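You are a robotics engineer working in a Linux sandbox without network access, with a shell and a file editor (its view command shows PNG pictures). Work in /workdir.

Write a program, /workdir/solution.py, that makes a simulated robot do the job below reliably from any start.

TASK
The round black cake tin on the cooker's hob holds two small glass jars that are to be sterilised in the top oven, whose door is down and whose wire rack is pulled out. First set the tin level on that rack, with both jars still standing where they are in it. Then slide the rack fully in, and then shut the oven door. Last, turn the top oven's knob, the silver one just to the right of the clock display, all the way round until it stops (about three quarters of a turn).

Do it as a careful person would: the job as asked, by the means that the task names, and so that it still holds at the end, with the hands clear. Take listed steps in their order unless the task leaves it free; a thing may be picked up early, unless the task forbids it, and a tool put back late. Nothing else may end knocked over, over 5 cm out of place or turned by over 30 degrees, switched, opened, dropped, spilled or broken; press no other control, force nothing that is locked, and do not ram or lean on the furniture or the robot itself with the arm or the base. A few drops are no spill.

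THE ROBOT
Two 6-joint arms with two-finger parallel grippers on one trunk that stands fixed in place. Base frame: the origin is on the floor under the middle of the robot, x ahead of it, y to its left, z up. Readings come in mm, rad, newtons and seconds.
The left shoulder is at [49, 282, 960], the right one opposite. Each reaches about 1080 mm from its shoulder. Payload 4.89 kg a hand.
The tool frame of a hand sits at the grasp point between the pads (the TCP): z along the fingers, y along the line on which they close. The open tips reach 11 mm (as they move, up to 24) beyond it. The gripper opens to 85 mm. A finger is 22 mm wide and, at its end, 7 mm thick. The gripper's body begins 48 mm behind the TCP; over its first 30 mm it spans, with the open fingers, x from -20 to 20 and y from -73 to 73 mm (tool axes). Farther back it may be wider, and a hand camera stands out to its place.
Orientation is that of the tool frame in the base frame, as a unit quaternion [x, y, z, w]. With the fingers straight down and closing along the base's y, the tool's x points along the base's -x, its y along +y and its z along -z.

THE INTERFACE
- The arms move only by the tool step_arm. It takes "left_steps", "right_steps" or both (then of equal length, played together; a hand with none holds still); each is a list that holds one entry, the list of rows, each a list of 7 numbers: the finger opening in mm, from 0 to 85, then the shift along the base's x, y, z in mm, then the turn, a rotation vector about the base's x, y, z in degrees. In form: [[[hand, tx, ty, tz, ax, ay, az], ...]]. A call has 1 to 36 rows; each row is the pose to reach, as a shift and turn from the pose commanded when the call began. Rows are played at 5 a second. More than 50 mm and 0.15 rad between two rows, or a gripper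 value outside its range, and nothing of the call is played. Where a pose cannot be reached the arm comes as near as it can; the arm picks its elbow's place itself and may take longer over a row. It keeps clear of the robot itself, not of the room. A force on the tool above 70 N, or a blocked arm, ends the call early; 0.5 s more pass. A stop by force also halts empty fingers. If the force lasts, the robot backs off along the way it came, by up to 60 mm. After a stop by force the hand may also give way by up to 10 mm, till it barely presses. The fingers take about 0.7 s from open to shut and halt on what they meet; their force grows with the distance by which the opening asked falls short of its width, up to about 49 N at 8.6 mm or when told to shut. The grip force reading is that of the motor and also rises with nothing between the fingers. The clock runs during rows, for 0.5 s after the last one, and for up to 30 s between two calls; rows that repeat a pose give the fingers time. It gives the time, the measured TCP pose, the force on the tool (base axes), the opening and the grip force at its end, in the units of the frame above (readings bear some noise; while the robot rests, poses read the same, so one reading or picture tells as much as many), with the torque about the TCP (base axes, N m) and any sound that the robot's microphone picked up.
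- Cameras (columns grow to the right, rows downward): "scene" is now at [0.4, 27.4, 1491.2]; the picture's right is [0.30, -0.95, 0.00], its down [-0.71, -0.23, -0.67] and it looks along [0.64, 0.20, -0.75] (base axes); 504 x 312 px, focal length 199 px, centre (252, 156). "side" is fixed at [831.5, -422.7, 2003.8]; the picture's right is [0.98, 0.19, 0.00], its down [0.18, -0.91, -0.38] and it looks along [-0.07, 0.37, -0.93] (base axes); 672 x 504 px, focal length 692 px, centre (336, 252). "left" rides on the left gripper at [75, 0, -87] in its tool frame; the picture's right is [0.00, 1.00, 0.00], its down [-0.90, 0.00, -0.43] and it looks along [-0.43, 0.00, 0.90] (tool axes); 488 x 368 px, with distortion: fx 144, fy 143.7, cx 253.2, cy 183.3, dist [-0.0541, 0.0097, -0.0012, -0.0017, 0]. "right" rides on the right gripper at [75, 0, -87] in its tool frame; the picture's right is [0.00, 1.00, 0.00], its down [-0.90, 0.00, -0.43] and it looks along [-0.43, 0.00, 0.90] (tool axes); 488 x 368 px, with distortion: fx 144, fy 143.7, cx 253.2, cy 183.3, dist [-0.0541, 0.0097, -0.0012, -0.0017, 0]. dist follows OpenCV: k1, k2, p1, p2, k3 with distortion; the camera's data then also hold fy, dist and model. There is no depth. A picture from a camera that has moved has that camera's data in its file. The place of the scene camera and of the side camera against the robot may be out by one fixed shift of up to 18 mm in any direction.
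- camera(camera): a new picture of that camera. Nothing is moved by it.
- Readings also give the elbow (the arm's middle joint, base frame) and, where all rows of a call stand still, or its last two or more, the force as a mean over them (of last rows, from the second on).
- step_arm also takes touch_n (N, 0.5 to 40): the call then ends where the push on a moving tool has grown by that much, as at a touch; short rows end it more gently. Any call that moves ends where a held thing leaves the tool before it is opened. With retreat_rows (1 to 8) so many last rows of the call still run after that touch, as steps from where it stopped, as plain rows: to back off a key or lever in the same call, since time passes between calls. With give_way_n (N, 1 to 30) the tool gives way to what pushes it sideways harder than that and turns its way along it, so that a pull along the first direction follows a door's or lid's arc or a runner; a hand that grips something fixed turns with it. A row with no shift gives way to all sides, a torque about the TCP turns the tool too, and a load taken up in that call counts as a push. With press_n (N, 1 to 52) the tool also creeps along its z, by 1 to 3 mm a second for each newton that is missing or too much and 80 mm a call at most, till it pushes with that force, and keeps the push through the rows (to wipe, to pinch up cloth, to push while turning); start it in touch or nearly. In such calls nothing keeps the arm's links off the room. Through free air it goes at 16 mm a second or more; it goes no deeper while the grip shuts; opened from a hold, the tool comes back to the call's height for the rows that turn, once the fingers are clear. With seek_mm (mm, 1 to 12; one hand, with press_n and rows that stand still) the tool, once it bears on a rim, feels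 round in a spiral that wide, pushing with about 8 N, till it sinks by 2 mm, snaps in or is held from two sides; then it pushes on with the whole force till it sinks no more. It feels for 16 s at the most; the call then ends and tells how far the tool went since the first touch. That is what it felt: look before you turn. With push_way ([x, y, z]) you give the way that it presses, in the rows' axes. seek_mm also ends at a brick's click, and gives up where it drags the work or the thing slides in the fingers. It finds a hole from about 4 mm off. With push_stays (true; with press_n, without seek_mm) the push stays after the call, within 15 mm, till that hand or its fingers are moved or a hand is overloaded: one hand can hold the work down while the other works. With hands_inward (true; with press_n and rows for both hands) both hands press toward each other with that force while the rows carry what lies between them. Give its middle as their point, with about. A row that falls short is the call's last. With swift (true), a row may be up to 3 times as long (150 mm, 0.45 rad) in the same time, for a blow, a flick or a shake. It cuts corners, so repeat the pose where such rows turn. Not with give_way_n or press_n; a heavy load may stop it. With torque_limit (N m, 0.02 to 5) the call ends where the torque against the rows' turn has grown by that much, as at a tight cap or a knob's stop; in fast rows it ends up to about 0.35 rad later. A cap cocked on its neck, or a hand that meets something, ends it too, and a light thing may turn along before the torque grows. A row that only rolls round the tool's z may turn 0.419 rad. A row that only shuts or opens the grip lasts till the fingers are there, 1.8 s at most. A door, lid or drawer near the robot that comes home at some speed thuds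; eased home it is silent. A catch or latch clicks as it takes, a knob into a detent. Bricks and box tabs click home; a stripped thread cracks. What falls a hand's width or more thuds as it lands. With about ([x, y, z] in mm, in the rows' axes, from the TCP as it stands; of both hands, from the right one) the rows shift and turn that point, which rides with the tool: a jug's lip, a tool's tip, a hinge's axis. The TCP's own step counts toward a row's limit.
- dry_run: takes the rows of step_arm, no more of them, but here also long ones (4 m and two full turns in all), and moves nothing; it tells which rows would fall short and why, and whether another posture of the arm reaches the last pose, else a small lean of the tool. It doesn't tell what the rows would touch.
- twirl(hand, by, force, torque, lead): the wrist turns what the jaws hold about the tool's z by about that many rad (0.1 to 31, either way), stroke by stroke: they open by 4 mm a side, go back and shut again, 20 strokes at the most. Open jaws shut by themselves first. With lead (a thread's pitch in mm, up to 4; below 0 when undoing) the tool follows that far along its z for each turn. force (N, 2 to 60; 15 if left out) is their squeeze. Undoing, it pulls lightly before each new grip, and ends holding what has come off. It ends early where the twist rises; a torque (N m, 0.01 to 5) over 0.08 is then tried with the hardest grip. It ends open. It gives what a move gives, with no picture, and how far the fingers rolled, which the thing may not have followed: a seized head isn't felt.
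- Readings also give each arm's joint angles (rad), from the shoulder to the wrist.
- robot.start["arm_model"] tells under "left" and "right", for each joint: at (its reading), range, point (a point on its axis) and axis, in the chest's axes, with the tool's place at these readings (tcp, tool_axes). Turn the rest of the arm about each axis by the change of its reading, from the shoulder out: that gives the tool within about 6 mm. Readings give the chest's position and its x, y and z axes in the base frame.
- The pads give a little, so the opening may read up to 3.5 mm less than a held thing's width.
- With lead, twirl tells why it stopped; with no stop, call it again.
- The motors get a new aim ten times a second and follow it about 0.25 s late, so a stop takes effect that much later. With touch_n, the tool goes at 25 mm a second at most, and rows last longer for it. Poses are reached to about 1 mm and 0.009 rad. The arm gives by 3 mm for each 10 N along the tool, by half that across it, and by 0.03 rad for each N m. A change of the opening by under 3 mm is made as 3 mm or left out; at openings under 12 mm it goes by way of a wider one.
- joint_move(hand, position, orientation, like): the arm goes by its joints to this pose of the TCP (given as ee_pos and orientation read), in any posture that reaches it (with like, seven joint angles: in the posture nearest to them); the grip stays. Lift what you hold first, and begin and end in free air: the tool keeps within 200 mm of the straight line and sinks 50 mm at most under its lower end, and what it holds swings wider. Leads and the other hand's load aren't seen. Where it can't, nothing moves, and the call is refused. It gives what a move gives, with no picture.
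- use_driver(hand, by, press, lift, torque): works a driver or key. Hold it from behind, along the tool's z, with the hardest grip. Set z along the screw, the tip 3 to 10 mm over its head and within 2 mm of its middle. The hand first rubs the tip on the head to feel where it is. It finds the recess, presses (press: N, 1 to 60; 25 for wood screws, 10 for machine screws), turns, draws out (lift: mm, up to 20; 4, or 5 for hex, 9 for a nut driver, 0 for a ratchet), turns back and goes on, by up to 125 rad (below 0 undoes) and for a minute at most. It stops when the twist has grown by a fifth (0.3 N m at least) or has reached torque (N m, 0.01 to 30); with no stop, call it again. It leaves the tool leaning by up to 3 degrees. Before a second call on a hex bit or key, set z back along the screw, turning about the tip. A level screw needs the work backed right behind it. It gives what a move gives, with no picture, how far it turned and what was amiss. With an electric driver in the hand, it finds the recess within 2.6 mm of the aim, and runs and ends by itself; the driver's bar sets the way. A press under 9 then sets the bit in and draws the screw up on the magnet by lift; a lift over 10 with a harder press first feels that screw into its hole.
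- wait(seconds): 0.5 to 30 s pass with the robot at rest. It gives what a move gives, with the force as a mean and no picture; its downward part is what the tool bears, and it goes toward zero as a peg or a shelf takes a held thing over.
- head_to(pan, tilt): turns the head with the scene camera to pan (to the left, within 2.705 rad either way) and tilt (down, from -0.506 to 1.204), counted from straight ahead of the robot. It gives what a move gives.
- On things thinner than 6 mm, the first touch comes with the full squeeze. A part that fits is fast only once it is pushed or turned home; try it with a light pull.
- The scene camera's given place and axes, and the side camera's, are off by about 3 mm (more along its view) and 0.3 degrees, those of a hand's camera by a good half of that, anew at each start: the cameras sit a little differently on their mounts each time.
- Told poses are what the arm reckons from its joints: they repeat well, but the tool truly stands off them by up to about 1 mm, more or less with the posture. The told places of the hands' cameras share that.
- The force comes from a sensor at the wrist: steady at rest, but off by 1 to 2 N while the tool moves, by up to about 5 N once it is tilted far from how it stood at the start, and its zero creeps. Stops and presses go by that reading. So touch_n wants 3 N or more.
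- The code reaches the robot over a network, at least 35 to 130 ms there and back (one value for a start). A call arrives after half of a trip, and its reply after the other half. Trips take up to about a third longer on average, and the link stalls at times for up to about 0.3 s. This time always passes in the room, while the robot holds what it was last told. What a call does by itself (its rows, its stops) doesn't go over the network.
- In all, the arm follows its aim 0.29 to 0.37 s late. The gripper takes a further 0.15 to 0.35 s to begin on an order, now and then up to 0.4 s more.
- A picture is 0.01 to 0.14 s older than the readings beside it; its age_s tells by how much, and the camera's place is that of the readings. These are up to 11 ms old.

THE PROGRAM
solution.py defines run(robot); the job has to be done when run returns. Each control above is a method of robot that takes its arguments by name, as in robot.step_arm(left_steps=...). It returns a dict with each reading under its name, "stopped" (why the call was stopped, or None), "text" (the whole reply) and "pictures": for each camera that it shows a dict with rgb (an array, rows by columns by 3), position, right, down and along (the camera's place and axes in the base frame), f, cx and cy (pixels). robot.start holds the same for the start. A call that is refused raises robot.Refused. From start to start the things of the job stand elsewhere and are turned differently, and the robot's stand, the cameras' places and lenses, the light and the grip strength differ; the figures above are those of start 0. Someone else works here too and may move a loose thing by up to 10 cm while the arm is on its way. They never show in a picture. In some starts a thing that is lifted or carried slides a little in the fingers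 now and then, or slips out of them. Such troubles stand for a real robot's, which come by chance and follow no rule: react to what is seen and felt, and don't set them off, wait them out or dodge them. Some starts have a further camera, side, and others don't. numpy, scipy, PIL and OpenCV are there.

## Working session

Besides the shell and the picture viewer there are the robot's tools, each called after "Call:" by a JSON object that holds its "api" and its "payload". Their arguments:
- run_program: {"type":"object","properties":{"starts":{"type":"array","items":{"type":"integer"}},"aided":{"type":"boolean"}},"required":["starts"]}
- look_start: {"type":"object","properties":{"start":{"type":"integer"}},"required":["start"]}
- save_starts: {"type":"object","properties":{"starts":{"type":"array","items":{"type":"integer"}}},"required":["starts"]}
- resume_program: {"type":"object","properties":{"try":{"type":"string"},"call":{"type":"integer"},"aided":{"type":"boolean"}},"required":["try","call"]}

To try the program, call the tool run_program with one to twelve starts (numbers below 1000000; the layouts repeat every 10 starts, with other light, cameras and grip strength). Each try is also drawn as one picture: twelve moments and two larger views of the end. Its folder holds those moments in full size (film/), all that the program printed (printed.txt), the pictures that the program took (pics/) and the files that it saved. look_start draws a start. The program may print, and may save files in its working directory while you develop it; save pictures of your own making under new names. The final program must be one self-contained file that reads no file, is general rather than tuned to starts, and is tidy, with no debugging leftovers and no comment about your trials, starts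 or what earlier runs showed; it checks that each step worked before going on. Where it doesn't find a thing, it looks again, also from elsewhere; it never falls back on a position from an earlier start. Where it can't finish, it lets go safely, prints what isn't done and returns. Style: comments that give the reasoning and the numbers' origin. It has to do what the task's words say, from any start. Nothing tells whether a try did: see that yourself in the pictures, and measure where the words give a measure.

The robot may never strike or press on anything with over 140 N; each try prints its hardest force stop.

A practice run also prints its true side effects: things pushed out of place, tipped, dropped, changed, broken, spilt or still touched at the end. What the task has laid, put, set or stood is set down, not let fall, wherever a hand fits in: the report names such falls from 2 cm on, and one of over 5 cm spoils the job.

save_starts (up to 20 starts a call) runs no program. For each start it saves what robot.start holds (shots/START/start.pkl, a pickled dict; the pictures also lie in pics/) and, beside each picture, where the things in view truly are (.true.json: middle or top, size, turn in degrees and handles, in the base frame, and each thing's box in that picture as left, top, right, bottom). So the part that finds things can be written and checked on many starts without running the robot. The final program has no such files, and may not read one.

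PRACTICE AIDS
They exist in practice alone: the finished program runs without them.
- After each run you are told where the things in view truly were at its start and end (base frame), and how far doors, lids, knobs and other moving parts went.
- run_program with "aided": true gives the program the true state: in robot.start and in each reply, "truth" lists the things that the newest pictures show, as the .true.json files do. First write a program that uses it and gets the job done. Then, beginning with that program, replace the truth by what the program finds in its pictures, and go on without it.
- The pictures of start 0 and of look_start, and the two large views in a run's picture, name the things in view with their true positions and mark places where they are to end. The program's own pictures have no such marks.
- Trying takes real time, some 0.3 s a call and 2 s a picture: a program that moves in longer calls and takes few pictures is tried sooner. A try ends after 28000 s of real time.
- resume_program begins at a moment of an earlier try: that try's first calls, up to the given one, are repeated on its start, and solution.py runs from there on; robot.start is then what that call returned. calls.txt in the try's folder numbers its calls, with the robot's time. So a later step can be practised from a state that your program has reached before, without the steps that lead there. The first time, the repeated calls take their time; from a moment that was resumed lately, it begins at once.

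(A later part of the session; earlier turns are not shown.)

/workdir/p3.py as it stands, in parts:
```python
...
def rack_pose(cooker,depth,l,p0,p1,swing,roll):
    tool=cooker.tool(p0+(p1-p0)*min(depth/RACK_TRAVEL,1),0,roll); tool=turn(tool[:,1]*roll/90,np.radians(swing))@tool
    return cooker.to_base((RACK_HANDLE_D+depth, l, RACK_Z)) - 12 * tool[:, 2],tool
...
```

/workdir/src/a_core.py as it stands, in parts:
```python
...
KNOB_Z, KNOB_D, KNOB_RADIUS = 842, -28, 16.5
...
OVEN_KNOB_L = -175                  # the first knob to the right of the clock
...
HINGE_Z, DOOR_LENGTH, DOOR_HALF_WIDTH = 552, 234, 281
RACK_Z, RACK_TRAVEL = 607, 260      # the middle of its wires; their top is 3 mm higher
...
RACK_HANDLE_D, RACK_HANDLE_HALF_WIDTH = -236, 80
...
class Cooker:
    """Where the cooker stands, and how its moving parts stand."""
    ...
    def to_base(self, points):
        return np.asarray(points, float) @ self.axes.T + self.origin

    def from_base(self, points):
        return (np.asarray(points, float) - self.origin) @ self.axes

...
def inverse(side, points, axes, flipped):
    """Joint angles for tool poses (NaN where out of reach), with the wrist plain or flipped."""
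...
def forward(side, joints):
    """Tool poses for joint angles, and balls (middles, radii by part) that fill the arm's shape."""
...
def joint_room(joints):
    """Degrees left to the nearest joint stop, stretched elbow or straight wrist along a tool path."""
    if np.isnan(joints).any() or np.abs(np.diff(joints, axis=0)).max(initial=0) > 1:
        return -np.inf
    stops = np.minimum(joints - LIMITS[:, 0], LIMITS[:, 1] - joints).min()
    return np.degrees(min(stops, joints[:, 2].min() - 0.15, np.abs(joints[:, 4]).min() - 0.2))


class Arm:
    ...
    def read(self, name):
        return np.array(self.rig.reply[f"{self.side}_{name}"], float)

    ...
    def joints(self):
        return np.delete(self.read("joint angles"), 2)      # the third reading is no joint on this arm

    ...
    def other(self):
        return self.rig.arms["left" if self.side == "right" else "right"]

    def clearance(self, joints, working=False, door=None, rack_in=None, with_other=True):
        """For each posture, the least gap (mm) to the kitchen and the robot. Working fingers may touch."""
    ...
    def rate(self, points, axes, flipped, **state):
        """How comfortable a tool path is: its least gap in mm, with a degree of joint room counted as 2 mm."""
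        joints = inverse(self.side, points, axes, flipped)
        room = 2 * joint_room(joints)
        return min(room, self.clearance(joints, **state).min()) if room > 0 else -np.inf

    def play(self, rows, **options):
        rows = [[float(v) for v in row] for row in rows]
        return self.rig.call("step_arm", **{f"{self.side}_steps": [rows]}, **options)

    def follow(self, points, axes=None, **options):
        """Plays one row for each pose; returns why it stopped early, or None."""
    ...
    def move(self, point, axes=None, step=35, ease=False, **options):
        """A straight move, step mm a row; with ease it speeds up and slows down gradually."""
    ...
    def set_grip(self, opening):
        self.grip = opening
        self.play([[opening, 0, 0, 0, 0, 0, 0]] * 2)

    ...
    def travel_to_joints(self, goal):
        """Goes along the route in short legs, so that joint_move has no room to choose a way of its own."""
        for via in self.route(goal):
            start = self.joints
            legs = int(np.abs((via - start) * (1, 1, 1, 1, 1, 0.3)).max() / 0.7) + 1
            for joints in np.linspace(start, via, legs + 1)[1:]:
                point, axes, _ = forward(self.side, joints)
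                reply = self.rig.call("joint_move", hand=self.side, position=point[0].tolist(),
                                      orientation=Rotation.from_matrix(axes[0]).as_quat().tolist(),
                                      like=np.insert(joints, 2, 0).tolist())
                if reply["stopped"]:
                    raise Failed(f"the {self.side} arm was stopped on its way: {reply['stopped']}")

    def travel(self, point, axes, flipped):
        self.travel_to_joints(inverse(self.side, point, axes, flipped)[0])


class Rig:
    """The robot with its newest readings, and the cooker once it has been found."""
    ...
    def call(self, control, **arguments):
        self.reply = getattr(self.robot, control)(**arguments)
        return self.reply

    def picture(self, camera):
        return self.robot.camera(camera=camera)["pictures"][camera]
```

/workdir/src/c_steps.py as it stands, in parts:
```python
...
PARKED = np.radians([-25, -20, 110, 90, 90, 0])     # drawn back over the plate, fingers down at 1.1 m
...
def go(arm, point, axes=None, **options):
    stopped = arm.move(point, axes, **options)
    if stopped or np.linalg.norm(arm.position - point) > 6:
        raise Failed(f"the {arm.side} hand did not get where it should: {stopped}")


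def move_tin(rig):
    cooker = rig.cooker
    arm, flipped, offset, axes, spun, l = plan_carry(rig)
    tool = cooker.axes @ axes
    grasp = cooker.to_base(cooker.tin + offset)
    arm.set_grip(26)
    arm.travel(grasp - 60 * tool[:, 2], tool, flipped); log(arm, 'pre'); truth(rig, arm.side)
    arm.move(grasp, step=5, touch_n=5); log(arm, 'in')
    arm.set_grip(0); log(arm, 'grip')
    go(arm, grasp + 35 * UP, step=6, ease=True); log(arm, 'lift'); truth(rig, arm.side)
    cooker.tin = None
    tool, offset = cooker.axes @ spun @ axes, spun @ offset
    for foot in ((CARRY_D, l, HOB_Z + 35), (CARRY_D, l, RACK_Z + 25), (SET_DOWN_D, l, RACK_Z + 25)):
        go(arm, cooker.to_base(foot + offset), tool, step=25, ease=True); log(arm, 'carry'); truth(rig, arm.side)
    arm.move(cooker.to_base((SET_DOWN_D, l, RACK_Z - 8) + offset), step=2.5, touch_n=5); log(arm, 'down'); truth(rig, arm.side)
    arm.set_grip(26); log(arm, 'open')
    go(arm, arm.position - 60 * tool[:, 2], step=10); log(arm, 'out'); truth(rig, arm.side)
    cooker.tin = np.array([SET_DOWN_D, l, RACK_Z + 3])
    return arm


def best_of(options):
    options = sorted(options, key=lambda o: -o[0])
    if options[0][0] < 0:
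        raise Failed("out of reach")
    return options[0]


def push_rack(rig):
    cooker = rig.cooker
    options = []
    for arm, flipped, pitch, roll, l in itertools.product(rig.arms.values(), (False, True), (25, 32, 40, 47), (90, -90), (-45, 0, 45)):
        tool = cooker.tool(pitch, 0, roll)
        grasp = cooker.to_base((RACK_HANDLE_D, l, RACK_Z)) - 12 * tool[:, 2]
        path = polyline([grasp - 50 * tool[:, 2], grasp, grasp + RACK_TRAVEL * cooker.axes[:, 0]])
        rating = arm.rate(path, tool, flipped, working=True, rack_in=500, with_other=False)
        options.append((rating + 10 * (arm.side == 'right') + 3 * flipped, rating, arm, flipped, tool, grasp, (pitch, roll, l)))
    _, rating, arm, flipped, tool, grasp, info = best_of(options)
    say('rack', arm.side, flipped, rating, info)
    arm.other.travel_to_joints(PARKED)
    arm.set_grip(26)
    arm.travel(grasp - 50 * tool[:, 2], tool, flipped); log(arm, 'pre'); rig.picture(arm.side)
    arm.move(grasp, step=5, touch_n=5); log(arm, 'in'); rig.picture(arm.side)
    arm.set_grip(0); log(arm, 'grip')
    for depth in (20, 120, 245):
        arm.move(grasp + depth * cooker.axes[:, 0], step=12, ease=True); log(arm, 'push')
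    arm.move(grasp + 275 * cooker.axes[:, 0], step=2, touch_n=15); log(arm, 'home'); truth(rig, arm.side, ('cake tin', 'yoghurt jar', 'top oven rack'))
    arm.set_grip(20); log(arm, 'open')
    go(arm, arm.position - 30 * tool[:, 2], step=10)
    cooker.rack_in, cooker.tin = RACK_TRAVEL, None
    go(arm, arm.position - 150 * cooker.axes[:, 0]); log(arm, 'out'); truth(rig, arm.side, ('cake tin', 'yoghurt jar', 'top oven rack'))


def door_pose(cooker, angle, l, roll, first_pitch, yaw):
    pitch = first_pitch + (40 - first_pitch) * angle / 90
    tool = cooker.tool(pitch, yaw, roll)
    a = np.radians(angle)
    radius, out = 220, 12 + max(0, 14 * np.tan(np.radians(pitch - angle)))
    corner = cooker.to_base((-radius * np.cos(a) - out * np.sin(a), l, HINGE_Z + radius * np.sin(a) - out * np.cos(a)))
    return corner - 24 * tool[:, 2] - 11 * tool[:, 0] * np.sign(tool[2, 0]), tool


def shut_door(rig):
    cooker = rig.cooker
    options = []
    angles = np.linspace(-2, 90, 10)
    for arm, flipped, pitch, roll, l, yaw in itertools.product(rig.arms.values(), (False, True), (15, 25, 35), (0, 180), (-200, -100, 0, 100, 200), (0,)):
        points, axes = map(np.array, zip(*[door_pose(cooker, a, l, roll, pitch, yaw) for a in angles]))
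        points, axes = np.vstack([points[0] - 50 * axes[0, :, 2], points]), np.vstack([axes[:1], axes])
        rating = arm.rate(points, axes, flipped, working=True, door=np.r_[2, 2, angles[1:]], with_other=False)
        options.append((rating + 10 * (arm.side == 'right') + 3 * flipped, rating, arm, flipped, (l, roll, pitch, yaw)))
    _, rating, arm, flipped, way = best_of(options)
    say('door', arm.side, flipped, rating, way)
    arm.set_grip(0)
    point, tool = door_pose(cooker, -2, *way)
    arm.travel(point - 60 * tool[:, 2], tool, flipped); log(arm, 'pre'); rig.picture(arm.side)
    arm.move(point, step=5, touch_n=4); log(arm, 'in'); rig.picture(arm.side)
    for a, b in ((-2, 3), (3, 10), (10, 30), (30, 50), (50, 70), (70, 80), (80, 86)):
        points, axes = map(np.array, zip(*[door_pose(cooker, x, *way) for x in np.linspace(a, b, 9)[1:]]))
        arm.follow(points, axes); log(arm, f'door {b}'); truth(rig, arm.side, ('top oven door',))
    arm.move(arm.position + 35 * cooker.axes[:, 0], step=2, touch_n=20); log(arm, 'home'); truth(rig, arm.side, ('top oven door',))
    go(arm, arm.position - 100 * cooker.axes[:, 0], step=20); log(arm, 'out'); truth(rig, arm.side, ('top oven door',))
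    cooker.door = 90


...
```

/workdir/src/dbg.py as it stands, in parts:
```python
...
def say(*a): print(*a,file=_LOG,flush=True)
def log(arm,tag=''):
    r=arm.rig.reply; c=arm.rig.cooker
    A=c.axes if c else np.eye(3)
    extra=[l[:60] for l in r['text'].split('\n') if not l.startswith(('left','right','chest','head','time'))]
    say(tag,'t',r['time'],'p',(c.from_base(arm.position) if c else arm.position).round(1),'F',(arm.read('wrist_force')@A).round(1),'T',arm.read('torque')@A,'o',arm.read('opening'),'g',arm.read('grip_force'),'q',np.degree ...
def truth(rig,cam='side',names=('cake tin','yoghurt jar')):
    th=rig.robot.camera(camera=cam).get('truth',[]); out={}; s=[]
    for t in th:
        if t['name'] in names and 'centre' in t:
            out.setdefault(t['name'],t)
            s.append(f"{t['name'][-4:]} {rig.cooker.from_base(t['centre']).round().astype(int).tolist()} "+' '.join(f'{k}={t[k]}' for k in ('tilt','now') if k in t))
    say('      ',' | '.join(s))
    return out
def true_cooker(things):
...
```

```bash
cd /workdir; python3 - <<'E'
s=open('src/c_steps.py').read()
i=s.index('def push_rack'); j=s.index('def door_pose')
s=s[:i]+'''def rack_pose(cooker, depth, l, first_pitch, last_pitch, roll):
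    tool = cooker.tool(first_pitch + (last_pitch - first_pitch) * min(depth / RACK_TRAVEL, 1), 0, roll)
    return cooker.to_base((RACK_HANDLE_D + depth, l, RACK_Z)) - 10 * tool[:, 2], tool


def poses(pose, cooker, stages, way):
    return tuple(map(np.array, zip(*[pose(cooker, stage, *way) for stage in stages])))


def push_rack(rig):
    cooker = rig.cooker
    options = []
    arm = rig.arms['right']
    for flipped, *way in itertools.product((False, True), (0, -45, 45), (50, 65, 80), (40, 50), (90, -90)):
        points, axes = poses(rack_pose, cooker, np.linspace(0, 260, 7), way)
        points, axes = np.vstack([points[0] - 50 * axes[0, :, 2], points]), np.vstack([axes[:1], axes])
        rating = arm.rate(points, axes, flipped, working=True, rack_in=500, with_other=False)
        options.append((min(rating, 25) - 0.1 * (way[1] - way[2]) - 0.02 * abs(way[0]) + 0.05 * rating, rating, flipped, way))
    _, rating, flipped, way = best_of(options)
    say('rack', arm.side, flipped, rating, way)
    arm.other.travel_to_joints(PARKED)
    arm.set_grip(20)
    grasp, tool = rack_pose(cooker, 0, *way)
    arm.travel(grasp - 50 * tool[:, 2], tool, flipped); log(arm, 'pre'); rig.picture(arm.side)
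    arm.move(grasp, step=5, touch_n=5); log(arm, 'in'); rig.picture(arm.side)
    arm.set_grip(0); log(arm, 'grip')
    for a, b in ((0, 20), (20, 120), (120, 245)):
        arm.follow(*poses(rack_pose, cooker, np.linspace(a, b, 12)[1:], way)); log(arm, 'push')
    arm.move(arm.position + 30 * cooker.axes[:, 0], step=2, touch_n=15); log(arm, 'home'); truth(rig, arm.side, ('cake tin', 'yoghurt jar', 'top oven rack'))
    arm.set_grip(20); log(arm, 'open')
    go(arm, arm.position - 30 * arm.axes[:, 2], step=10)
    cooker.rack_in, cooker.tin = RACK_TRAVEL, None
    go(arm, arm.position - 120 * cooker.axes[:, 0]); log(arm, 'out'); truth(rig, arm.side, ('cake tin', 'yoghurt jar', 'top oven rack'))


'''+s[j:]
s=s.replace("(-200, -100, 0, 100, 200), (0,)","(-220, -110, 0, 110, 220), (0,)")
open('src/c_steps.py','w').write(s)
s=open('src/a_core.py').read()
s=s.replace("""                point, axes, _ = forward(self.side, joints)
""","""                point, axes, _ = forward(self.side, joints); say('  leg', np.degrees(joints).round(), self.clearance(joints[None]).round(), self.rig.reply['time'])
""")
open('src/a_core.py','w').write(s)
E
cat src/a_core.py src/dbg.py src/c_steps.py > solution.py
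```

```text
(no output)
```

Call:
{"api": "run_program", "payload": {"starts": [1], "aided": true}}

```text
start 1: the program ran to its end; ended at 157 s after 100 calls; force stops 0; side effects: none; picture: runs/007_start1/film.png
truly, at the start (base frame, mm): cake tin middle [790.0, -483.0, 948.0], turned 180.0 degrees; top oven rack top [650.0, -390.0, 610.0], turned -90.0 degrees; top oven rack middle [649.0, -390.0, 606.0], slid to 260.0 (shut 0.0, open 260.0); top oven door middle [529.0, -390.0, 553.0], turned to 88.0 degrees (shut 0.0, open 88.0); top oven knob middle [623.0, -565.0, 842.0], turned to 0.0 degrees (shut 0.0, open 280.0); main oven knob middle [622.0, -635.0, 842.0], turned to -0.0 degrees (shut 0.0, open 280.0); yoghurt jar middle [790.0, -515.0, 949.0], turned 180.0 degrees; yoghurt jar middle [790.0, -451.0, 949.0], turned 180.0 degrees; front left ring knob middle [623.0, -145.0, 842.0], turned to -0.0 degrees (shut 0.0, open 200.0); rear right ring knob middle [623.0, -355.0, 842.0], turned to -0.0 degrees (shut 0.0, open 200.0); front right ring knob middle [623.0, -215.0, 842.0], turned to -0.0 degrees (shut 0.0, open 200.0); rear left ring knob middle [623.0, -285.0, 842.0], turned to -0.0 degrees (shut 0.0, open 200.0)
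truly, at the end (base frame, mm): cake tin middle [861.0, -385.0, 647.0], turned -177.0 degrees; top oven rack middle [909.0, -390.0, 606.0], slid to -0.0 (shut 0.0, open 260.0); top oven door middle [638.0, -390.0, 670.0], turned to 2.8 degrees (shut 0.0, open 88.0); top oven knob middle [623.0, -565.0, 842.0], turned to 280.0 degrees (shut 0.0, open 280.0); main oven knob middle [622.0, -635.0, 842.0], turned to -0.0 degrees (shut 0.0, open 280.0); rear right ring knob middle [623.0, -355.0, 842.0], turned to -0.0 degrees (shut 0.0, open 200.0); rear left ring knob middle [623.0, -285.0, 842.0], turned to -0.0 degrees (shut 0.0, open 200.0); front right ring knob middle [623.0, -215.0, 842.0], turned to -0.0 degrees (shut 0.0, open 200.0); yoghurt jar middle [862.0, -417.0, 648.0], turned -178.0 degrees; front left ring knob middle [623.0, -145.0, 842.0], turned to -0.0 degrees (shut 0.0, open 200.0); yoghurt jar middle [860.0, -352.0, 648.0], turned -176.0 degrees
truly, parts that move: top oven rack slides from 0 (shut) to 260 (open) mm: 260 at the start, -0 to 260 on the way, -0 at the end; top oven door turns from 0 (shut) to 88 (open) degrees: 88 at the start, -0 to 88 on the way, 2.8 at the end; top oven knob turns from 0 (shut) to 280 (open) degrees: 0 at the start, 0 to 280 on the way, 280 at the end; main oven knob turns from 0 (shut) to 280 (open) degrees: -0 at the start, -0 to -0 on the way, -0 at the end; front left ring knob turns from 0 (shut) to 200 (open) degrees: -0 at the start, -0 to -0 on the way, -0 at the end; rear right ring knob turns from 0 (shut) to 200 (open) degrees: -0 at the start, -0 to -0 on the way, -0 at the end; front right ring knob turns from 0 (shut) to 200 (open) degrees: -0 at the start, -0 to -0 on the way, -0 at the end; rear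 left ring knob turns from 0 (shut) to 200 (open) degrees: -0 at the start, -0 to -0 on the way, -0 at the end
```

```bash
cd /workdir; cat $(find runs/007_start1 -name log.txt) | sed -n '/^rack/,$p' | cut -c1-170
```

```text
rack right True 23.010756370548393 [-45, 50, 40, 90]
  leg [-25. -20. 110.  90.  90.   0.] [87.] 41.0
  leg [ -5.  23. 129. 146.  63. -50.] [46.] 43.7
  leg [ -7.  15. 128. 130.  35. -52.] [63.] 46.3
  leg [-21.  11. 139.  94.   8. -83.] [104.] 47.8
  leg [ -36.    8.  150.   58.  -19. -114.] [88.] 49.5
  leg [ -50.   29.  151.   50.  -37. -131.] [41.] 51.1
  leg [ -64.   49.  152.   42.  -55. -147.] [23.] 52.5
pre t 53.8 p [-274.5  -45.   653.2] F [-0.2  1.5  0.2] T [-0.21  0.04 -0.07] o 20.0 g 0.2 q [-64, 50, 153, 43, -54, -148] 
in t 57.1 p [-242.4  -45.4  614.8] F [-0.5  1.4  0. ] T [-0.2   0.   -0.04] o 20.0 g 0.0 q [-50, 52, 145, 45, -60, -132] 
grip t 58.8 p [-241.3  -45.2  615.7] F [3.  1.2 3.8] T [-0.23 -0.04 -0.03] o 5.5 g 35.7 q [-50, 51, 145, 45, -61, -132] 
push t 62.1 p [-224.9  -45.5  615.6] F [-6.3 -3.1  7.3] T [-0.12 -0.03  0.32] o 5.5 g 36.1 q [-45, 50, 142, 43, -63, -127] 
push t 65.2 p [-123.3  -45.2  615. ] F [-6.4 -2.7  9.2] T [-0.3  -0.06  0.09] o 5.5 g 35.8 q [-30, 48, 129, 37, -69, -112] 
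push t 68.4 p [  1.3 -45.3 614.1] F [-6.3 -3.1 12.4] T [-0.26  0.    0.17] o 5.5 g 36.0 q [-21, 52, 111, 30, -74, -104] 
home t 71.7 p [ 18.1 -45.4 614.1] F [-1.8  2.7  0.4] T [-0.47  0.01 -0.35] o 5.5 g 35.8 q [-21, 53, 108, 28, -75, -104] ['stopped in row 14 (right hand): the force on the
        tin [214, 5, 647] tilt=0 | rack [262, 0, 606] now=-0.0 |  jar [215, -27, 648] tilt=0 |  jar [213, 38, 648] tilt=0
open t 73.4 p [ 18.1 -45.4 614.1] F [-0.8  1.8 -0.3] T [-0.23 -0.05 -0.09] o 20.0 g 0.0 q [-21, 53, 108, 28, -75, -104] 
out t 76.9 p [-124.2  -44.8  633.6] F [0.2 1.8 0.2] T [-0.21  0.11 -0.09] o 20.0 g 0.0 q [-32, 46, 132, 43, -67, -112] 
        tin [214, 5, 647] tilt=0 | rack [262, 0, 606] now=-0.0 |  jar [215, -27, 648] tilt=0 |  jar [213, 38, 648] tilt=0
door right True 29.95277727788882 (-220, 0, 35, 0)
  leg [-64.  40. 134.  59. -59. -31.] [84.] 78.6
  leg [-97.  35. 135.  75. -51.  49.] [107.] 82.3
  leg [-100.   58.  129.   41.  -44.   59.] [75.] 85.0
  leg [-103.   81.  123.    6.  -37.   68.] [40.] 86.8
pre t 88.4 p [-294.5 -220.   560.7] F [-0.7  1.8  0.5] T [-0.22  0.06 -0.11] o 0.0 g 29.6 q [-103, 81, 123, 6, -37, 68] 
in t 92.1 p [-245.  -219.8  526.4] F [-0.9  2.   0.2] T [-0.24  0.02 -0.13] o 0.0 g 30.1 q [-87, 78, 119, 21, -35, 94] 
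door 3 t 94.8 p [-246.8 -219.9  545.8] F [-2.9  2.9 -2.3] T [-0.25  0.11 -0.11] o 0.0 g 26.5 q [-87, 75, 122, 21, -35, 95] 
       door [-118, 0, 553] now=88.0
door 10 t 97.4 p [-248.  -220.7  576.8] F [ -5.2   3.8 -24.5] T [-0.28  0.45 -0.07] o 0.0 g 26.4 q [-87, 70, 125, 19, -37, 95] 
       door [-117, 0, 568] now=80.9
door 30 t 100.1 p [-223.8 -220.5  657.3] F [ -7.9   0.2 -22.5] T [-0.16  0.38 -0.12] o 0.0 g 27.5 q [-80, 53, 131, 17, -37, 106] 
       door [-104, 0, 609] now=60.0
door 50 t 102.8 p [-177.6 -220.5  719.6] F [-11.3  -2.4 -19. ] T [-0.24  0.56 -0.16] o 0.0 g 27.5 q [-68, 38, 129, 12, -43, 123] 
       door [-79, 0, 640] now=40.4
door 70 t 105.7 p [-112.6 -219.   763.7] F [-11.   -1.6 -11.5] T [-0.3   0.41 -0.23] o 0.0 g 27.4 q [-57, 32, 122, 8, -49, 137] 
       door [-43, 0, 662] now=20.0
door 80 t 108.3 p [ -76.9 -219.1  776.3] F [-14.7   0.2  -2.3] T [-0.19  0.14 -0.13] o 0.0 g 26.9 q [-51, 31, 117, 5, -53, 142] 
       door [-24, 0, 668] now=10.4
door 86 t 111.0 p [ -48.4 -219.9  773. ] F [-6.2  2.1  3.1] T [-0.23  0.07 -0.13] o 0.0 g 30.5 q [-48, 34, 113, 6, -54, 145] 
       door [-9, 0, 670] now=3.1
home t 113.8 p [ -36.7 -220.2  772. ] F [-2.1  1.9  0.9] T [-0.25 -0.01 -0.12] o 0.0 g 30.0 q [-47, 34, 111, 5, -56, 146] ['heard: click', 'stopped in row 10 (right hand)
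       door [-3, 0, 670] now=-0.0
out t 116.1 p [-136.2 -220.6  771.5] F [0.1 2.2 0.4] T [-0.25  0.11 -0.14] o 0.0 g 30.1 q [-60, 30, 124, 5, -47, 131] 
       door [-9, 0, 670] now=2.8
  leg [-62.  30. 135.  39. -47.   1.] [50.] 118.0
  leg [ -63.   31.  146.   73.  -47. -128.] [57.] 122.0
  leg [ -56.   29.  143.   82.  -34. -150.] [36.] 125.5
pre t 126.9 p [ -88.1 -174.6  842.3] F [-1.4  3.4  1.4] T [-0.12  0.31 -0.36] o 49.9 g 0.1 q [-56, 29, 143, 82, -34, -150] 
in t 130.3 p [ -35.8 -175.   842. ] F [-1.2  4.1  2. ] T [-0.13  0.4  -0.47] o 49.9 g 0.0 q [-48, 31, 135, 76, -42, -150] 
grip t 132.2 p [ -35.8 -175.   842.1] F [-0.7  3.8  1.9] T [-0.2   0.45 -0.56] o 29.7 g 36.4 q [-48, 31, 135, 76, -42, -150] 
turn t 134.5 p [ -35.6 -175.1  842. ] F [-0.1  3.2  1.9] T [-0.23 -0.21 -0.28] o 29.7 g 37.6 q [-48, 32, 135, 76, -42, -110] 
       knob [-24, -175, 842] now=40.1
turn t 137.0 p [ -35.4 -175.1  841.9] F [1.4 3.8 1.9] T [-0.25  0.2  -0.5 ] o 29.7 g 37.2 q [-48, 32, 135, 77, -42, -70] 
       knob [-24, -175, 842] now=80.1
turn t 139.6 p [ -35.4 -175.   841.9] F [2.4 3.5 1.8] T [-0.24  0.31 -0.59] o 29.7 g 37.0 q [-48, 31, 135, 76, -42, -30] 
       knob [-24, -175, 842] now=119.9
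turn t 142.0 p [ -35.3 -174.9  841.9] F [-1.4  5.8  2.6] T [-0.25  0.57 -1.1 ] o 29.7 g 36.9 q [-48, 32, 135, 77, -42, 10] 
       knob [-24, -175, 842] now=159.9
turn t 144.6 p [ -35.3 -174.8  841.9] F [-2.1  4.7  4.7] T [-0.11  0.31 -0.4 ] o 29.7 g 36.7 q [-48, 31, 135, 76, -42, 50] 
       knob [-24, -175, 842] now=199.8
turn t 147.5 p [ -35.3 -174.8  842. ] F [0.7 7.4 2. ] T [-0.23 -0.24 -0.52] o 29.7 g 36.9 q [-48, 31, 135, 76, -42, 90] 
       knob [-24, -175, 842] now=239.8
turn t 149.9 p [ -35.2 -175.   842.1] F [1.  4.2 1.6] T [-0.25  0.42 -0.4 ] o 29.7 g 37.0 q [-48, 31, 135, 76, -42, 130] 
       knob [-24, -175, 842] now=279.6
turn t 153.2 p [ -35.4 -175.1  842. ] F [-0.8  3.7  1.7] T [-0.9   0.35 -0.48] o 29.7 g 36.4 q [-48, 31, 135, 75, -42, 168] 
       knob [-24, -175, 842] now=280.0
open t 154.9 p [ -35.5 -175.1  841.9] F [-1.3  4.   1.4] T [-0.12  0.33 -0.45] o 49.9 g 0.1 q [-48, 31, 135, 76, -42, 170] 
out t 157.1 p [-115.6 -175.2  841.7] F [-0.6  3.9  1.8] T [-0.12  0.38 -0.44] o 49.9 g 0.2 q [-62, 29, 147, 85, -28, 170] 
       knob [-24, -175, 842] now=280.0
```

```bash
cd /workdir; grep -E " (108|111|113|116)\.[0-9] s" runs/007_start1/calls.txt; cat > ex4.py <<'E'
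def run(robot):
    rig=Rig(robot); cooker=rig.cooker=Cooker(647,-390,0); a=rig.arms['right']; a.grip=0
    D=('top oven door',); X=cooker.axes[:,0]
    log(a,'start'); truth(rig,'right',D); p0=a.position
    a.move(p0-20*X,step=4); rig.call('wait',seconds=3); log(a,'back'); truth(rig,'right',D)
    a.move(p0+25*X,step=6); 
    for i in range(14):
        a.play([[0,*(X*1.5),0,0,0]]*3); log(a,'step'); truth(rig,'right',D)
        if a.read('wrist_force')[0]<-50: break
    for i in range(6):
        a.play([[0,*(-X*4),0,0,0]]*3); log(a,'back'); truth(rig,'right',D)
    rig.call('wait',seconds=10); log(a,'wait'); truth(rig,'right',D)
E
cat src/a_core.py src/dbg.py ex4.py > solution.py
```

```text
65 108.3 s step_arm
66 108.5 s camera
67 111.0 s step_arm
68 111.1 s camera
69 113.8 s step_arm
70 113.9 s camera
71 116.1 s step_arm
72 116.2 s camera
```

Call:
{"api": "resume_program", "payload": {"try": "007_start1", "call": 67, "aided": true}}

```text
start 1: the program ran to its end; ended at 144 s after 25 calls; force stops 0; side effects: none; picture: runs/008_start1/film.png
truly, at the start (base frame, mm): cake tin middle [790.0, -483.0, 948.0], turned 180.0 degrees; top oven rack top [650.0, -390.0, 610.0], turned -90.0 degrees; top oven rack middle [649.0, -390.0, 606.0], slid to 260.0 (shut 0.0, open 260.0); top oven door middle [529.0, -390.0, 553.0], turned to 88.0 degrees (shut 0.0, open 88.0); top oven knob middle [623.0, -565.0, 842.0], turned to 0.0 degrees (shut 0.0, open 280.0); main oven knob middle [622.0, -635.0, 842.0], turned to -0.0 degrees (shut 0.0, open 280.0); yoghurt jar middle [790.0, -515.0, 949.0], turned 180.0 degrees; yoghurt jar middle [790.0, -451.0, 949.0], turned 180.0 degrees; front left ring knob middle [623.0, -145.0, 842.0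], turned to -0.0 degrees (shut 0.0, open 200.0); rear right ring knob middle [623.0, -355.0, 842.0], turned to -0.0 degrees (shut 0.0, open 200.0); front right ring knob middle [623.0, -215.0, 842.0], turned to -0.0 degrees (shut 0.0, open 200.0); rear left ring knob middle [623.0, -285.0, 842.0], turned to -0.0 degrees (shut 0.0, open 200.0)
truly, at the end (base frame, mm): cake tin middle [861.0, -385.0, 647.0], turned -177.0 degrees; top oven rack middle [909.0, -390.0, 606.0], slid to -0.0 (shut 0.0, open 260.0); top oven door middle [644.0, -390.0, 670.0], turned to 0.0 degrees (shut 0.0, open 88.0); top oven knob middle [623.0, -565.0, 842.0], turned to 0.0 degrees (shut 0.0, open 280.0); main oven knob middle [622.0, -635.0, 842.0], turned to -0.0 degrees (shut 0.0, open 280.0); rear right ring knob middle [623.0, -355.0, 842.0], turned to -0.0 degrees (shut 0.0, open 200.0); rear left ring knob middle [623.0, -285.0, 842.0], turned to -0.0 degrees (shut 0.0, open 200.0); yoghurt jar middle [862.0, -417.0, 648.0], turned -178.0 degrees; yoghurt jar middle [860.0, -352.0, 648.0], turned -176.0 degrees; front right ring knob middle [623.0, -215.0, 842.0], turned to -0.0 degrees (shut 0.0, open 200.0)
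truly, parts that move: top oven rack slides from 0 (shut) to 260 (open) mm: 260 at the start, -0 to 260 on the way, -0 at the end; top oven door turns from 0 (shut) to 88 (open) degrees: 88 at the start, -0 to 88 on the way, 0 at the end; top oven knob turns from 0 (shut) to 280 (open) degrees: 0 at the start, 0 to 0 on the way, 0 at the end; main oven knob turns from 0 (shut) to 280 (open) degrees: -0 at the start, -0 to -0 on the way, -0 at the end; front left ring knob turns from 0 (shut) to 200 (open) degrees: -0 at the start, -0 to -0 on the way, -0 at the end; rear right ring knob turns from 0 (shut) to 200 (open) degrees: -0 at the start, -0 to -0 on the way, -0 at the end; front right ring knob turns from 0 (shut) to 200 (open) degrees: -0 at the start, -0 to -0 on the way, -0 at the end; rear left ring knob turns from 0 (shut) to 200 (open) degrees: -0 at the start, -0 to -0 on the way, -0 at the end
```

```bash
cd /workdir; cat $(find runs/008* -name log.txt) | sed 's/ T \[.*\] o .* q \[[^]]*\]//' | paste - - | cut -c1-170
```

```text
start t 111.0 p [ -48.4 -219.9  772.9] F [-6.2  2.1  3.1] 	       door [-9, 0, 670] now=3.1
back t 116.9 p [ -66.5 -220.2  771.6] F [-0.3  1.8  0.3] 	       door [-9, 0, 670] now=3.1
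step t 121.0 p [ -36.6 -220.2  772.9] F [-43.5  -1.2   0.2] 	       door [-3, 0, 670] now=-0.0
step t 122.5 p [ -36.6 -220.2  773. ] F [-49.2  -0.5   0.3] 	       door [-3, 0, 670] now=-0.0
step t 123.9 p [ -36.6 -220.2  773.1] F [-52.5  -2.4   0. ] 	       door [-3, 0, 670] now=-0.0
back t 125.4 p [ -36.6 -220.2  772.9] F [-41.1  -2.3   0.2] 	       door [-3, 0, 670] now=-0.0
back t 126.8 p [ -36.7 -220.2  772.8] F [-31.9  -0.9   0.2] 	       door [-3, 0, 670] now=-0.0
back t 128.3 p [ -36.7 -220.3  772.6] F [-19.8  -0.6   0.2] 	       door [-3, 0, 670] now=-0.0
back t 129.8 p [ -36.8 -220.3  772.5] F [-7.8 -0.3  0.3] 	       door [-3, 0, 670] now=-0.0
back t 131.3 p [ -39.  -220.6  772.4] F [-0.5  2.1  0. ] 	       door [-3, 0, 670] now=0.0
back t 132.7 p [ -43.3 -220.4  772.6] F [0.  1.8 0.4] 	       door [-3, 0, 670] now=0.0
wait t 143.5 p [ -43.3 -220.3  772.6] F [-0.2  1.8  0.4] 	       door [-3, 0, 670] now=0.0
```

```bash
cd /workdir; cat > ex4.py <<'E'
def run(robot):
    rig=Rig(robot); cooker=rig.cooker=Cooker(647,-390,0); a=rig.arms['right']; a.grip=0
    D=('top oven door',); X=cooker.axes[:,0]
    log(a,'start'); p0=a.position
    for limit in (10,20,28,36,45):
        for i in range(25):
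            a.play([[0,*(X*2),0,0,0]]*2); log(a,'step')
            if a.read('wrist_force')[0]<-limit: break
        truth(rig,'right',D)
        a.play([[0,*(-X*k*3),0,0,0] for k in range(1,11)]); rig.call('wait',seconds=2); log(a,'back'); truth(rig,'right',D)
        a.move(p0,step=6)
E
cat src/a_core.py src/dbg.py ex4.py > solution.py
```

```text
(no output)
```

Call:
{"api": "resume_program", "payload": {"try": "007_start1", "call": 67, "aided": true}}

```text
start 1: the program ran to its end; ended at 214 s after 84 calls; force stops 0; side effects: none; picture: runs/009_start1/film.png
truly, at the start (base frame, mm): cake tin middle [790.0, -483.0, 948.0], turned 180.0 degrees; top oven rack top [650.0, -390.0, 610.0], turned -90.0 degrees; top oven rack middle [649.0, -390.0, 606.0], slid to 260.0 (shut 0.0, open 260.0); top oven door middle [529.0, -390.0, 553.0], turned to 88.0 degrees (shut 0.0, open 88.0); top oven knob middle [623.0, -565.0, 842.0], turned to 0.0 degrees (shut 0.0, open 280.0); main oven knob middle [622.0, -635.0, 842.0], turned to -0.0 degrees (shut 0.0, open 280.0); yoghurt jar middle [790.0, -515.0, 949.0], turned 180.0 degrees; yoghurt jar middle [790.0, -451.0, 949.0], turned 180.0 degrees; front left ring knob middle [623.0, -145.0, 842.0], turned to -0.0 degrees (shut 0.0, open 200.0); rear right ring knob middle [623.0, -355.0, 842.0], turned to -0.0 degrees (shut 0.0, open 200.0); front right ring knob middle [623.0, -215.0, 842.0], turned to -0.0 degrees (shut 0.0, open 200.0); rear left ring knob middle [623.0, -285.0, 842.0], turned to -0.0 degrees (shut 0.0, open 200.0)
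truly, at the end (base frame, mm): top oven rack middle [909.0, -390.0, 606.0], slid to -0.0 (shut 0.0, open 260.0); top oven door middle [644.0, -390.0, 670.0], turned to 0.0 degrees (shut 0.0, open 88.0); top oven knob middle [623.0, -565.0, 842.0], turned to 0.0 degrees (shut 0.0, open 280.0); main oven knob middle [622.0, -635.0, 842.0], turned to -0.0 degrees (shut 0.0, open 280.0); rear right ring knob middle [623.0, -355.0, 842.0], turned to -0.0 degrees (shut 0.0, open 200.0); rear left ring knob middle [623.0, -285.0, 842.0], turned to -0.0 degrees (shut 0.0, open 200.0); front right ring knob middle [623.0, -215.0, 842.0], turned to -0.0 degrees (shut 0.0, open 200.0)
truly, parts that move: top oven rack slides from 0 (shut) to 260 (open) mm: 260 at the start, -0 to 260 on the way, -0 at the end; top oven door turns from 0 (shut) to 88 (open) degrees: 88 at the start, -0 to 88 on the way, 0 at the end; top oven knob turns from 0 (shut) to 280 (open) degrees: 0 at the start, 0 to 0 on the way, 0 at the end; main oven knob turns from 0 (shut) to 280 (open) degrees: -0 at the start, -0 to -0 on the way, -0 at the end; front left ring knob turns from 0 (shut) to 200 (open) degrees: -0 at the start, -0 to -0 on the way, -0 at the end; rear right ring knob turns from 0 (shut) to 200 (open) degrees: -0 at the start, -0 to -0 on the way, -0 at the end; front right ring knob turns from 0 (shut) to 200 (open) degrees: -0 at the start, -0 to -0 on the way, -0 at the end; rear left ring knob turns from 0 (shut) to 200 (open) degrees: -0 at the start, -0 to -0 on the way, -0 at the end
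```

```bash
cd /workdir; cat $(find runs/009* -name log.txt) | sed -E 's/ T \[[^]]*\] o .* q \[[^]]*\]//; s/ +/ /g; s/step t [0-9.]+ p \[ ?([-0-9.]+)[^]]*\] F \[ ?([-0-9.]+)[^]]*\]/(\1 \2)/' | tr '\n' ' ' | sed 's/door/\n door/g'
```

```text
start t 111.0 p [ -48.4 -219.9 772.9] F [-6.2 2.1 3.1]  (-45.6 -4.3)  (-43.2 -2.7)  (-41. -1.2)  (-39.2 -1.2) ['heard: click'] (-38. -6.5)  (-37.7 -8.8)  (-36.7 -13.5)   
 door [-3, 0, 670] now=-0.0 back t 124.7 p [ -57.4 -220.9 773.5] F [14.7 2.6 5.7]   
 door [-3, 0, 670] now=0.3 (-51.8 -0.8)  (-49.5 -0.9)  (-47.6 -0.8)  (-45.5 -1.)  (-43.5 -0.8)  (-41.5 -0.4)  (-39.3 -0.6)  (-37.8 -2.5)  (-37.7 -7.1)  (-36.9 -11.3)  (-36.7 -15.5)  (-36.6 -22.6)   
 door [-3, 0, 670] now=-0.0 back t 145.5 p [ -55.6 -220.1 773. ] F [11.7 3.7 5.1]   
 door [-3, 0, 670] now=0.1 (-50.4 -0.9)  (-47.9 -0.8)  (-46.3 -0.7)  (-44. -0.7)  (-42.2 -0.8)  (-40.2 -1.)  (-37.8 -0.8)  (-37.2 -3.7)  (-37.1 -9.7)  (-36.8 -12.8)  (-36.7 -19.3)  (-36.7 -25.2)  (-36.7 -31.4)   
 door [-3, 0, 670] now=-0.0 back t 167.7 p [ -54.1 -219.6 771.8] F [6.8 3.1 3.5]   
 door [-3, 0, 670] now=0.0 (-48.9 -0.4)  (-46.6 -0.6)  (-44.8 -0.7)  (-42.6 -0.7)  (-40.5 -0.7)  (-38.2 -0.8)  (-37. -2.3)  (-37. -7.5)  (-36.9 -13.2)  (-36.8 -19.6)  (-36.8 -25.2)  (-36.8 -31.5)  (-36.7 -36.6)   
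 door [-3, 0, 670] now=-0.0 back t 189.6 p [ -54.5 -219.5 772.8] F [1.9 2.5 2.7]   
 door [-3, 0, 670] now=0.0 (-46.4 -0.7)  (-44.3 -0.6)  (-42.4 -1.1)  (-40.2 -0.7)  (-38.5 -0.8)  (-36.9 -2.7)  (-36.8 -7.)  (-36.8 -13.3)  (-36.7 -18.9)  (-36.7 -25.5)  (-36.7 -31.4)  (-36.6 -36.8)  (-36.5 -43.4)  (-36.5 -46.1)   
 door [-3, 0, 670] now=-0.0 back t 213.0 p [ -50.3 -219.5 772.2] F [-0.2 1.7 -0.2]   
 door [-3, 0, 670] now=0.0 
```

```bash
cd /workdir; python3 - <<'E'
s=open('src/c_steps.py').read()
i=s.index('def door_pose')
s=s[:i]+'''def door_pose(cooker, angle, l, roll, first_pitch):
    pitch = first_pitch + (36 - first_pitch) * angle / 90
    tool = cooker.tool(pitch, 0, roll)
    a = np.radians(angle)
    radius, out = 219 + 4 * angle / 90, 11 + max(0, 15 * np.tan(np.radians(pitch - angle)))
    corner = cooker.to_base((-radius * np.cos(a) - out * np.sin(a), l, HINGE_Z + radius * np.sin(a) - out * np.cos(a)))
    return corner - 24 * tool[:, 2] - 11 * tool[:, 0] * np.sign(tool[2, 0]), tool


def shut_door(rig):
    cooker = rig.cooker
    options = []
    angles = np.linspace(-2, 90, 10)
    arm = rig.arms['right']
    for flipped, *way in itertools.product((False, True), (0, -110, 110, -220, 220), (0, 180), (25, 35)):
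        points, axes = poses(door_pose, cooker, angles, way)
        points, axes = np.vstack([points[0] - 60 * axes[0, :, 2], points]), np.vstack([axes[:1], axes])
        rating = arm.rate(points, axes, flipped, working=True, door=np.r_[2, 2, angles[1:]], with_other=False)
        options.append((min(rating, 25) + 5 * (flipped == arm.flipped) - 0.01 * abs(way[0]) + 0.05 * rating, rating, flipped, way))
    _, rating, flipped, way = best_of(options)
    say('door', arm.side, flipped, rating, way)
    arm.set_grip(0)
    point, tool = door_pose(cooker, -2, *way)
    arm.travel(point - 60 * tool[:, 2], tool, flipped); log(arm, 'pre'); shot(rig, arm.side, 'doorpre')
    arm.move(point, step=5, touch_n=4); log(arm, 'in')
    arm.follow(*poses(door_pose, cooker, np.linspace(-2, 85, 35), way)); log(arm, 'door')
    arm.move(arm.position + 40 * cooker.axes[:, 0], step=2, touch_n=25); log(arm, 'home')
    go(arm, arm.position - 70 * arm.axes[:, 2], step=10); log(arm, 'out'); shot(rig, arm.side, 'doorshut')
    cooker.door = 90


def turn_knob(rig):
    cooker = rig.cooker
    knob = cooker.to_base((KNOB_D, OVEN_KNOB_L, KNOB_Z))
    inward = cooker.axes[:, 0]
    arm = rig.arms['right']
    tool = cooker.tool(0)
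    flipped = arm.flipped
    if joint_room(inverse(arm.side, [knob - 60 * inward, knob], tool, flipped) * (1, 1, 1, 1, 1, 0)) < 8:
        flipped = not flipped
    joints = inverse(arm.side, knob - 60 * inward, tool, flipped)[0]
    joints[5] = np.radians(30)
    arm.set_grip(50)
    arm.travel_to_joints(joints); log(arm, 'pre'); shot(rig, arm.side, 'knobA')
    arm.play([[50, 0, 0, 0, *(-inward * a)] for a in np.arange(1, 10) * 20]); log(arm, 'pre'); shot(rig, arm.side, 'knobB'); shot(rig, 'scene', 'shut')
    arm.move(knob - 8 * inward, step=5, touch_n=5); log(arm, 'in')
    arm.set_grip(0); log(arm, 'grip')
    r = arm.play([[0, 0, 0, 0, *(inward * a)] for a in np.arange(1, 27) * 10], torque_limit=0.3); log(arm, 'turn')
    r = arm.play([[0, 0, 0, 0, *(inward * a)] for a in np.arange(1, 21) * 2.5], torque_limit=0.3); log(arm, 'turn')
    arm.set_grip(50); log(arm, 'open')
    go(arm, knob - 60 * inward, step=15); log(arm, 'out'); shot(rig, arm.side, 'knobC')


def view(arm, point, pitch):
    cooker = arm.rig.cooker
    options = []
    for back, l, yaw in itertools.product((0, 40, -30), (0, 70, -70, 140), (0, -25, 25)):
        pose = cooker.to_base(np.add(point, (-back, l, 0))), cooker.tool(pitch, yaw)
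        rating = arm.rate(*pose, False)
        options.append((min(rating, 40) - 0.1 * abs(back) - 0.05 * abs(l) - 0.2 * abs(yaw), pose, (rating, back, l, yaw)))
    best = best_of(options); say('view', best[2])
    arm.travel(*best[1], False)
    rig = arm.rig; rig.call('wait', seconds=0.5)


def run(robot):
    rig = Rig(robot)
    for arm in rig.arms.values():
        arm.travel_to_joints(PARKED)
    rig.call('head_to', pan=-0.25, tilt=0.75)
    rig.cooker = true_cooker(robot.start['truth'])
    shot(rig, 'scene', 'head'); shot(rig, 'right', 'parkR'); shot(rig, 'left', 'parkL')
    arm = rig.arms['right']
    view(arm, (-230, 0, 1020), 55); shot(rig, 'right', 'survey')
    view(arm, (-130, -60, 1220), 48); shot(rig, 'right', 'hob')
    arm.travel_to_joints(PARKED)
    move_tin(rig)
    push_rack(rig)
    shut_door(rig)
    turn_knob(rig)
'''
s=s.replace("""    arm.travel(grasp - 60 * tool[:, 2], tool, flipped); log(arm, 'pre'); truth(rig, arm.side)
""","""    arm.travel(grasp - 60 * tool[:, 2], tool, flipped); log(arm, 'pre'); shot(rig, arm.side, 'pregrasp')
""").replace("log(arm, 'lift'); truth(rig, arm.side)","log(arm, 'lift'); shot(rig, arm.side, 'lifted')").replace("log(arm, 'carry'); truth(rig, arm.side)","log(arm, 'carry'); shot(rig, arm.side, 'carry')").replace("log(arm, 'down'); truth(rig, arm.side)","log(arm, 'down')").replace("log(arm, 'out'); truth(rig, arm.side)\n","log(arm, 'out'); shot(rig, arm.side, 'placed')\n")
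s=s.replace("; truth(rig, arm.side, ('cake tin', 'yoghurt jar', 'top oven rack'))\n    arm.set_grip(20)","\n    arm.set_grip(20)").replace("truth(rig, arm.side, ('cake tin', 'yoghurt jar', 'top oven rack'))","shot(rig, arm.side, 'rackin')")
s=s.replace("log(arm, 'pre'); rig.picture(arm.side)","log(arm, 'pre'); shot(rig, arm.side, 'rackpre')").replace("log(arm, 'in'); rig.picture(arm.side)","log(arm, 'in')")
s=s.replace("(RACK_HANDLE_D + depth, l, RACK_Z))","(RACK_HANDLE_D + depth, l, RACK_Z + 1))")
open('src/c_steps.py','w').write(s)
s=open('src/a_core.py').read()
s=s.replace("; say('  leg', np.degrees(joints).round(), self.clearance(joints[None]).round(), self.rig.reply['time'])","")
open('src/a_core.py','w').write(s)
E
cat >> src/dbg.py <<'E'
import pickle as _pickle
_SHOTS=[]
def shot(rig,cam,tag):
    r=rig.robot.camera(camera=cam); pic=r['pictures'][cam]; th=r.get('truth',[])
    _SHOTS.append(dict(tag=tag,cam=cam,pic=pic,truth=th,cooker=None if rig.cooker is None else rig.cooker.pose.copy(),reply={k:v for k,v in rig.reply.items() if k not in('pictures','truth','text')}))
    _pickle.dump(_SHOTS,open('shots.pkl','wb'))
    if th and rig.cooker is not None:
        say('      ',tag,' | '.join(f"{t['name'][-4:]} {rig.cooker.from_base(t['centre']).round().astype(int).tolist()} "+' '.join(f'{k}={t[k]}' for k in ('tilt','now') if k in t) for t in th if 'centre' in t and t['name'] in ('cake tin','yoghurt jar','top oven door','top oven rack','top oven knob')))
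    return pic
E
cat src/a_core.py src/dbg.py src/c_steps.py > solution.py
```

```text
(no output)
```

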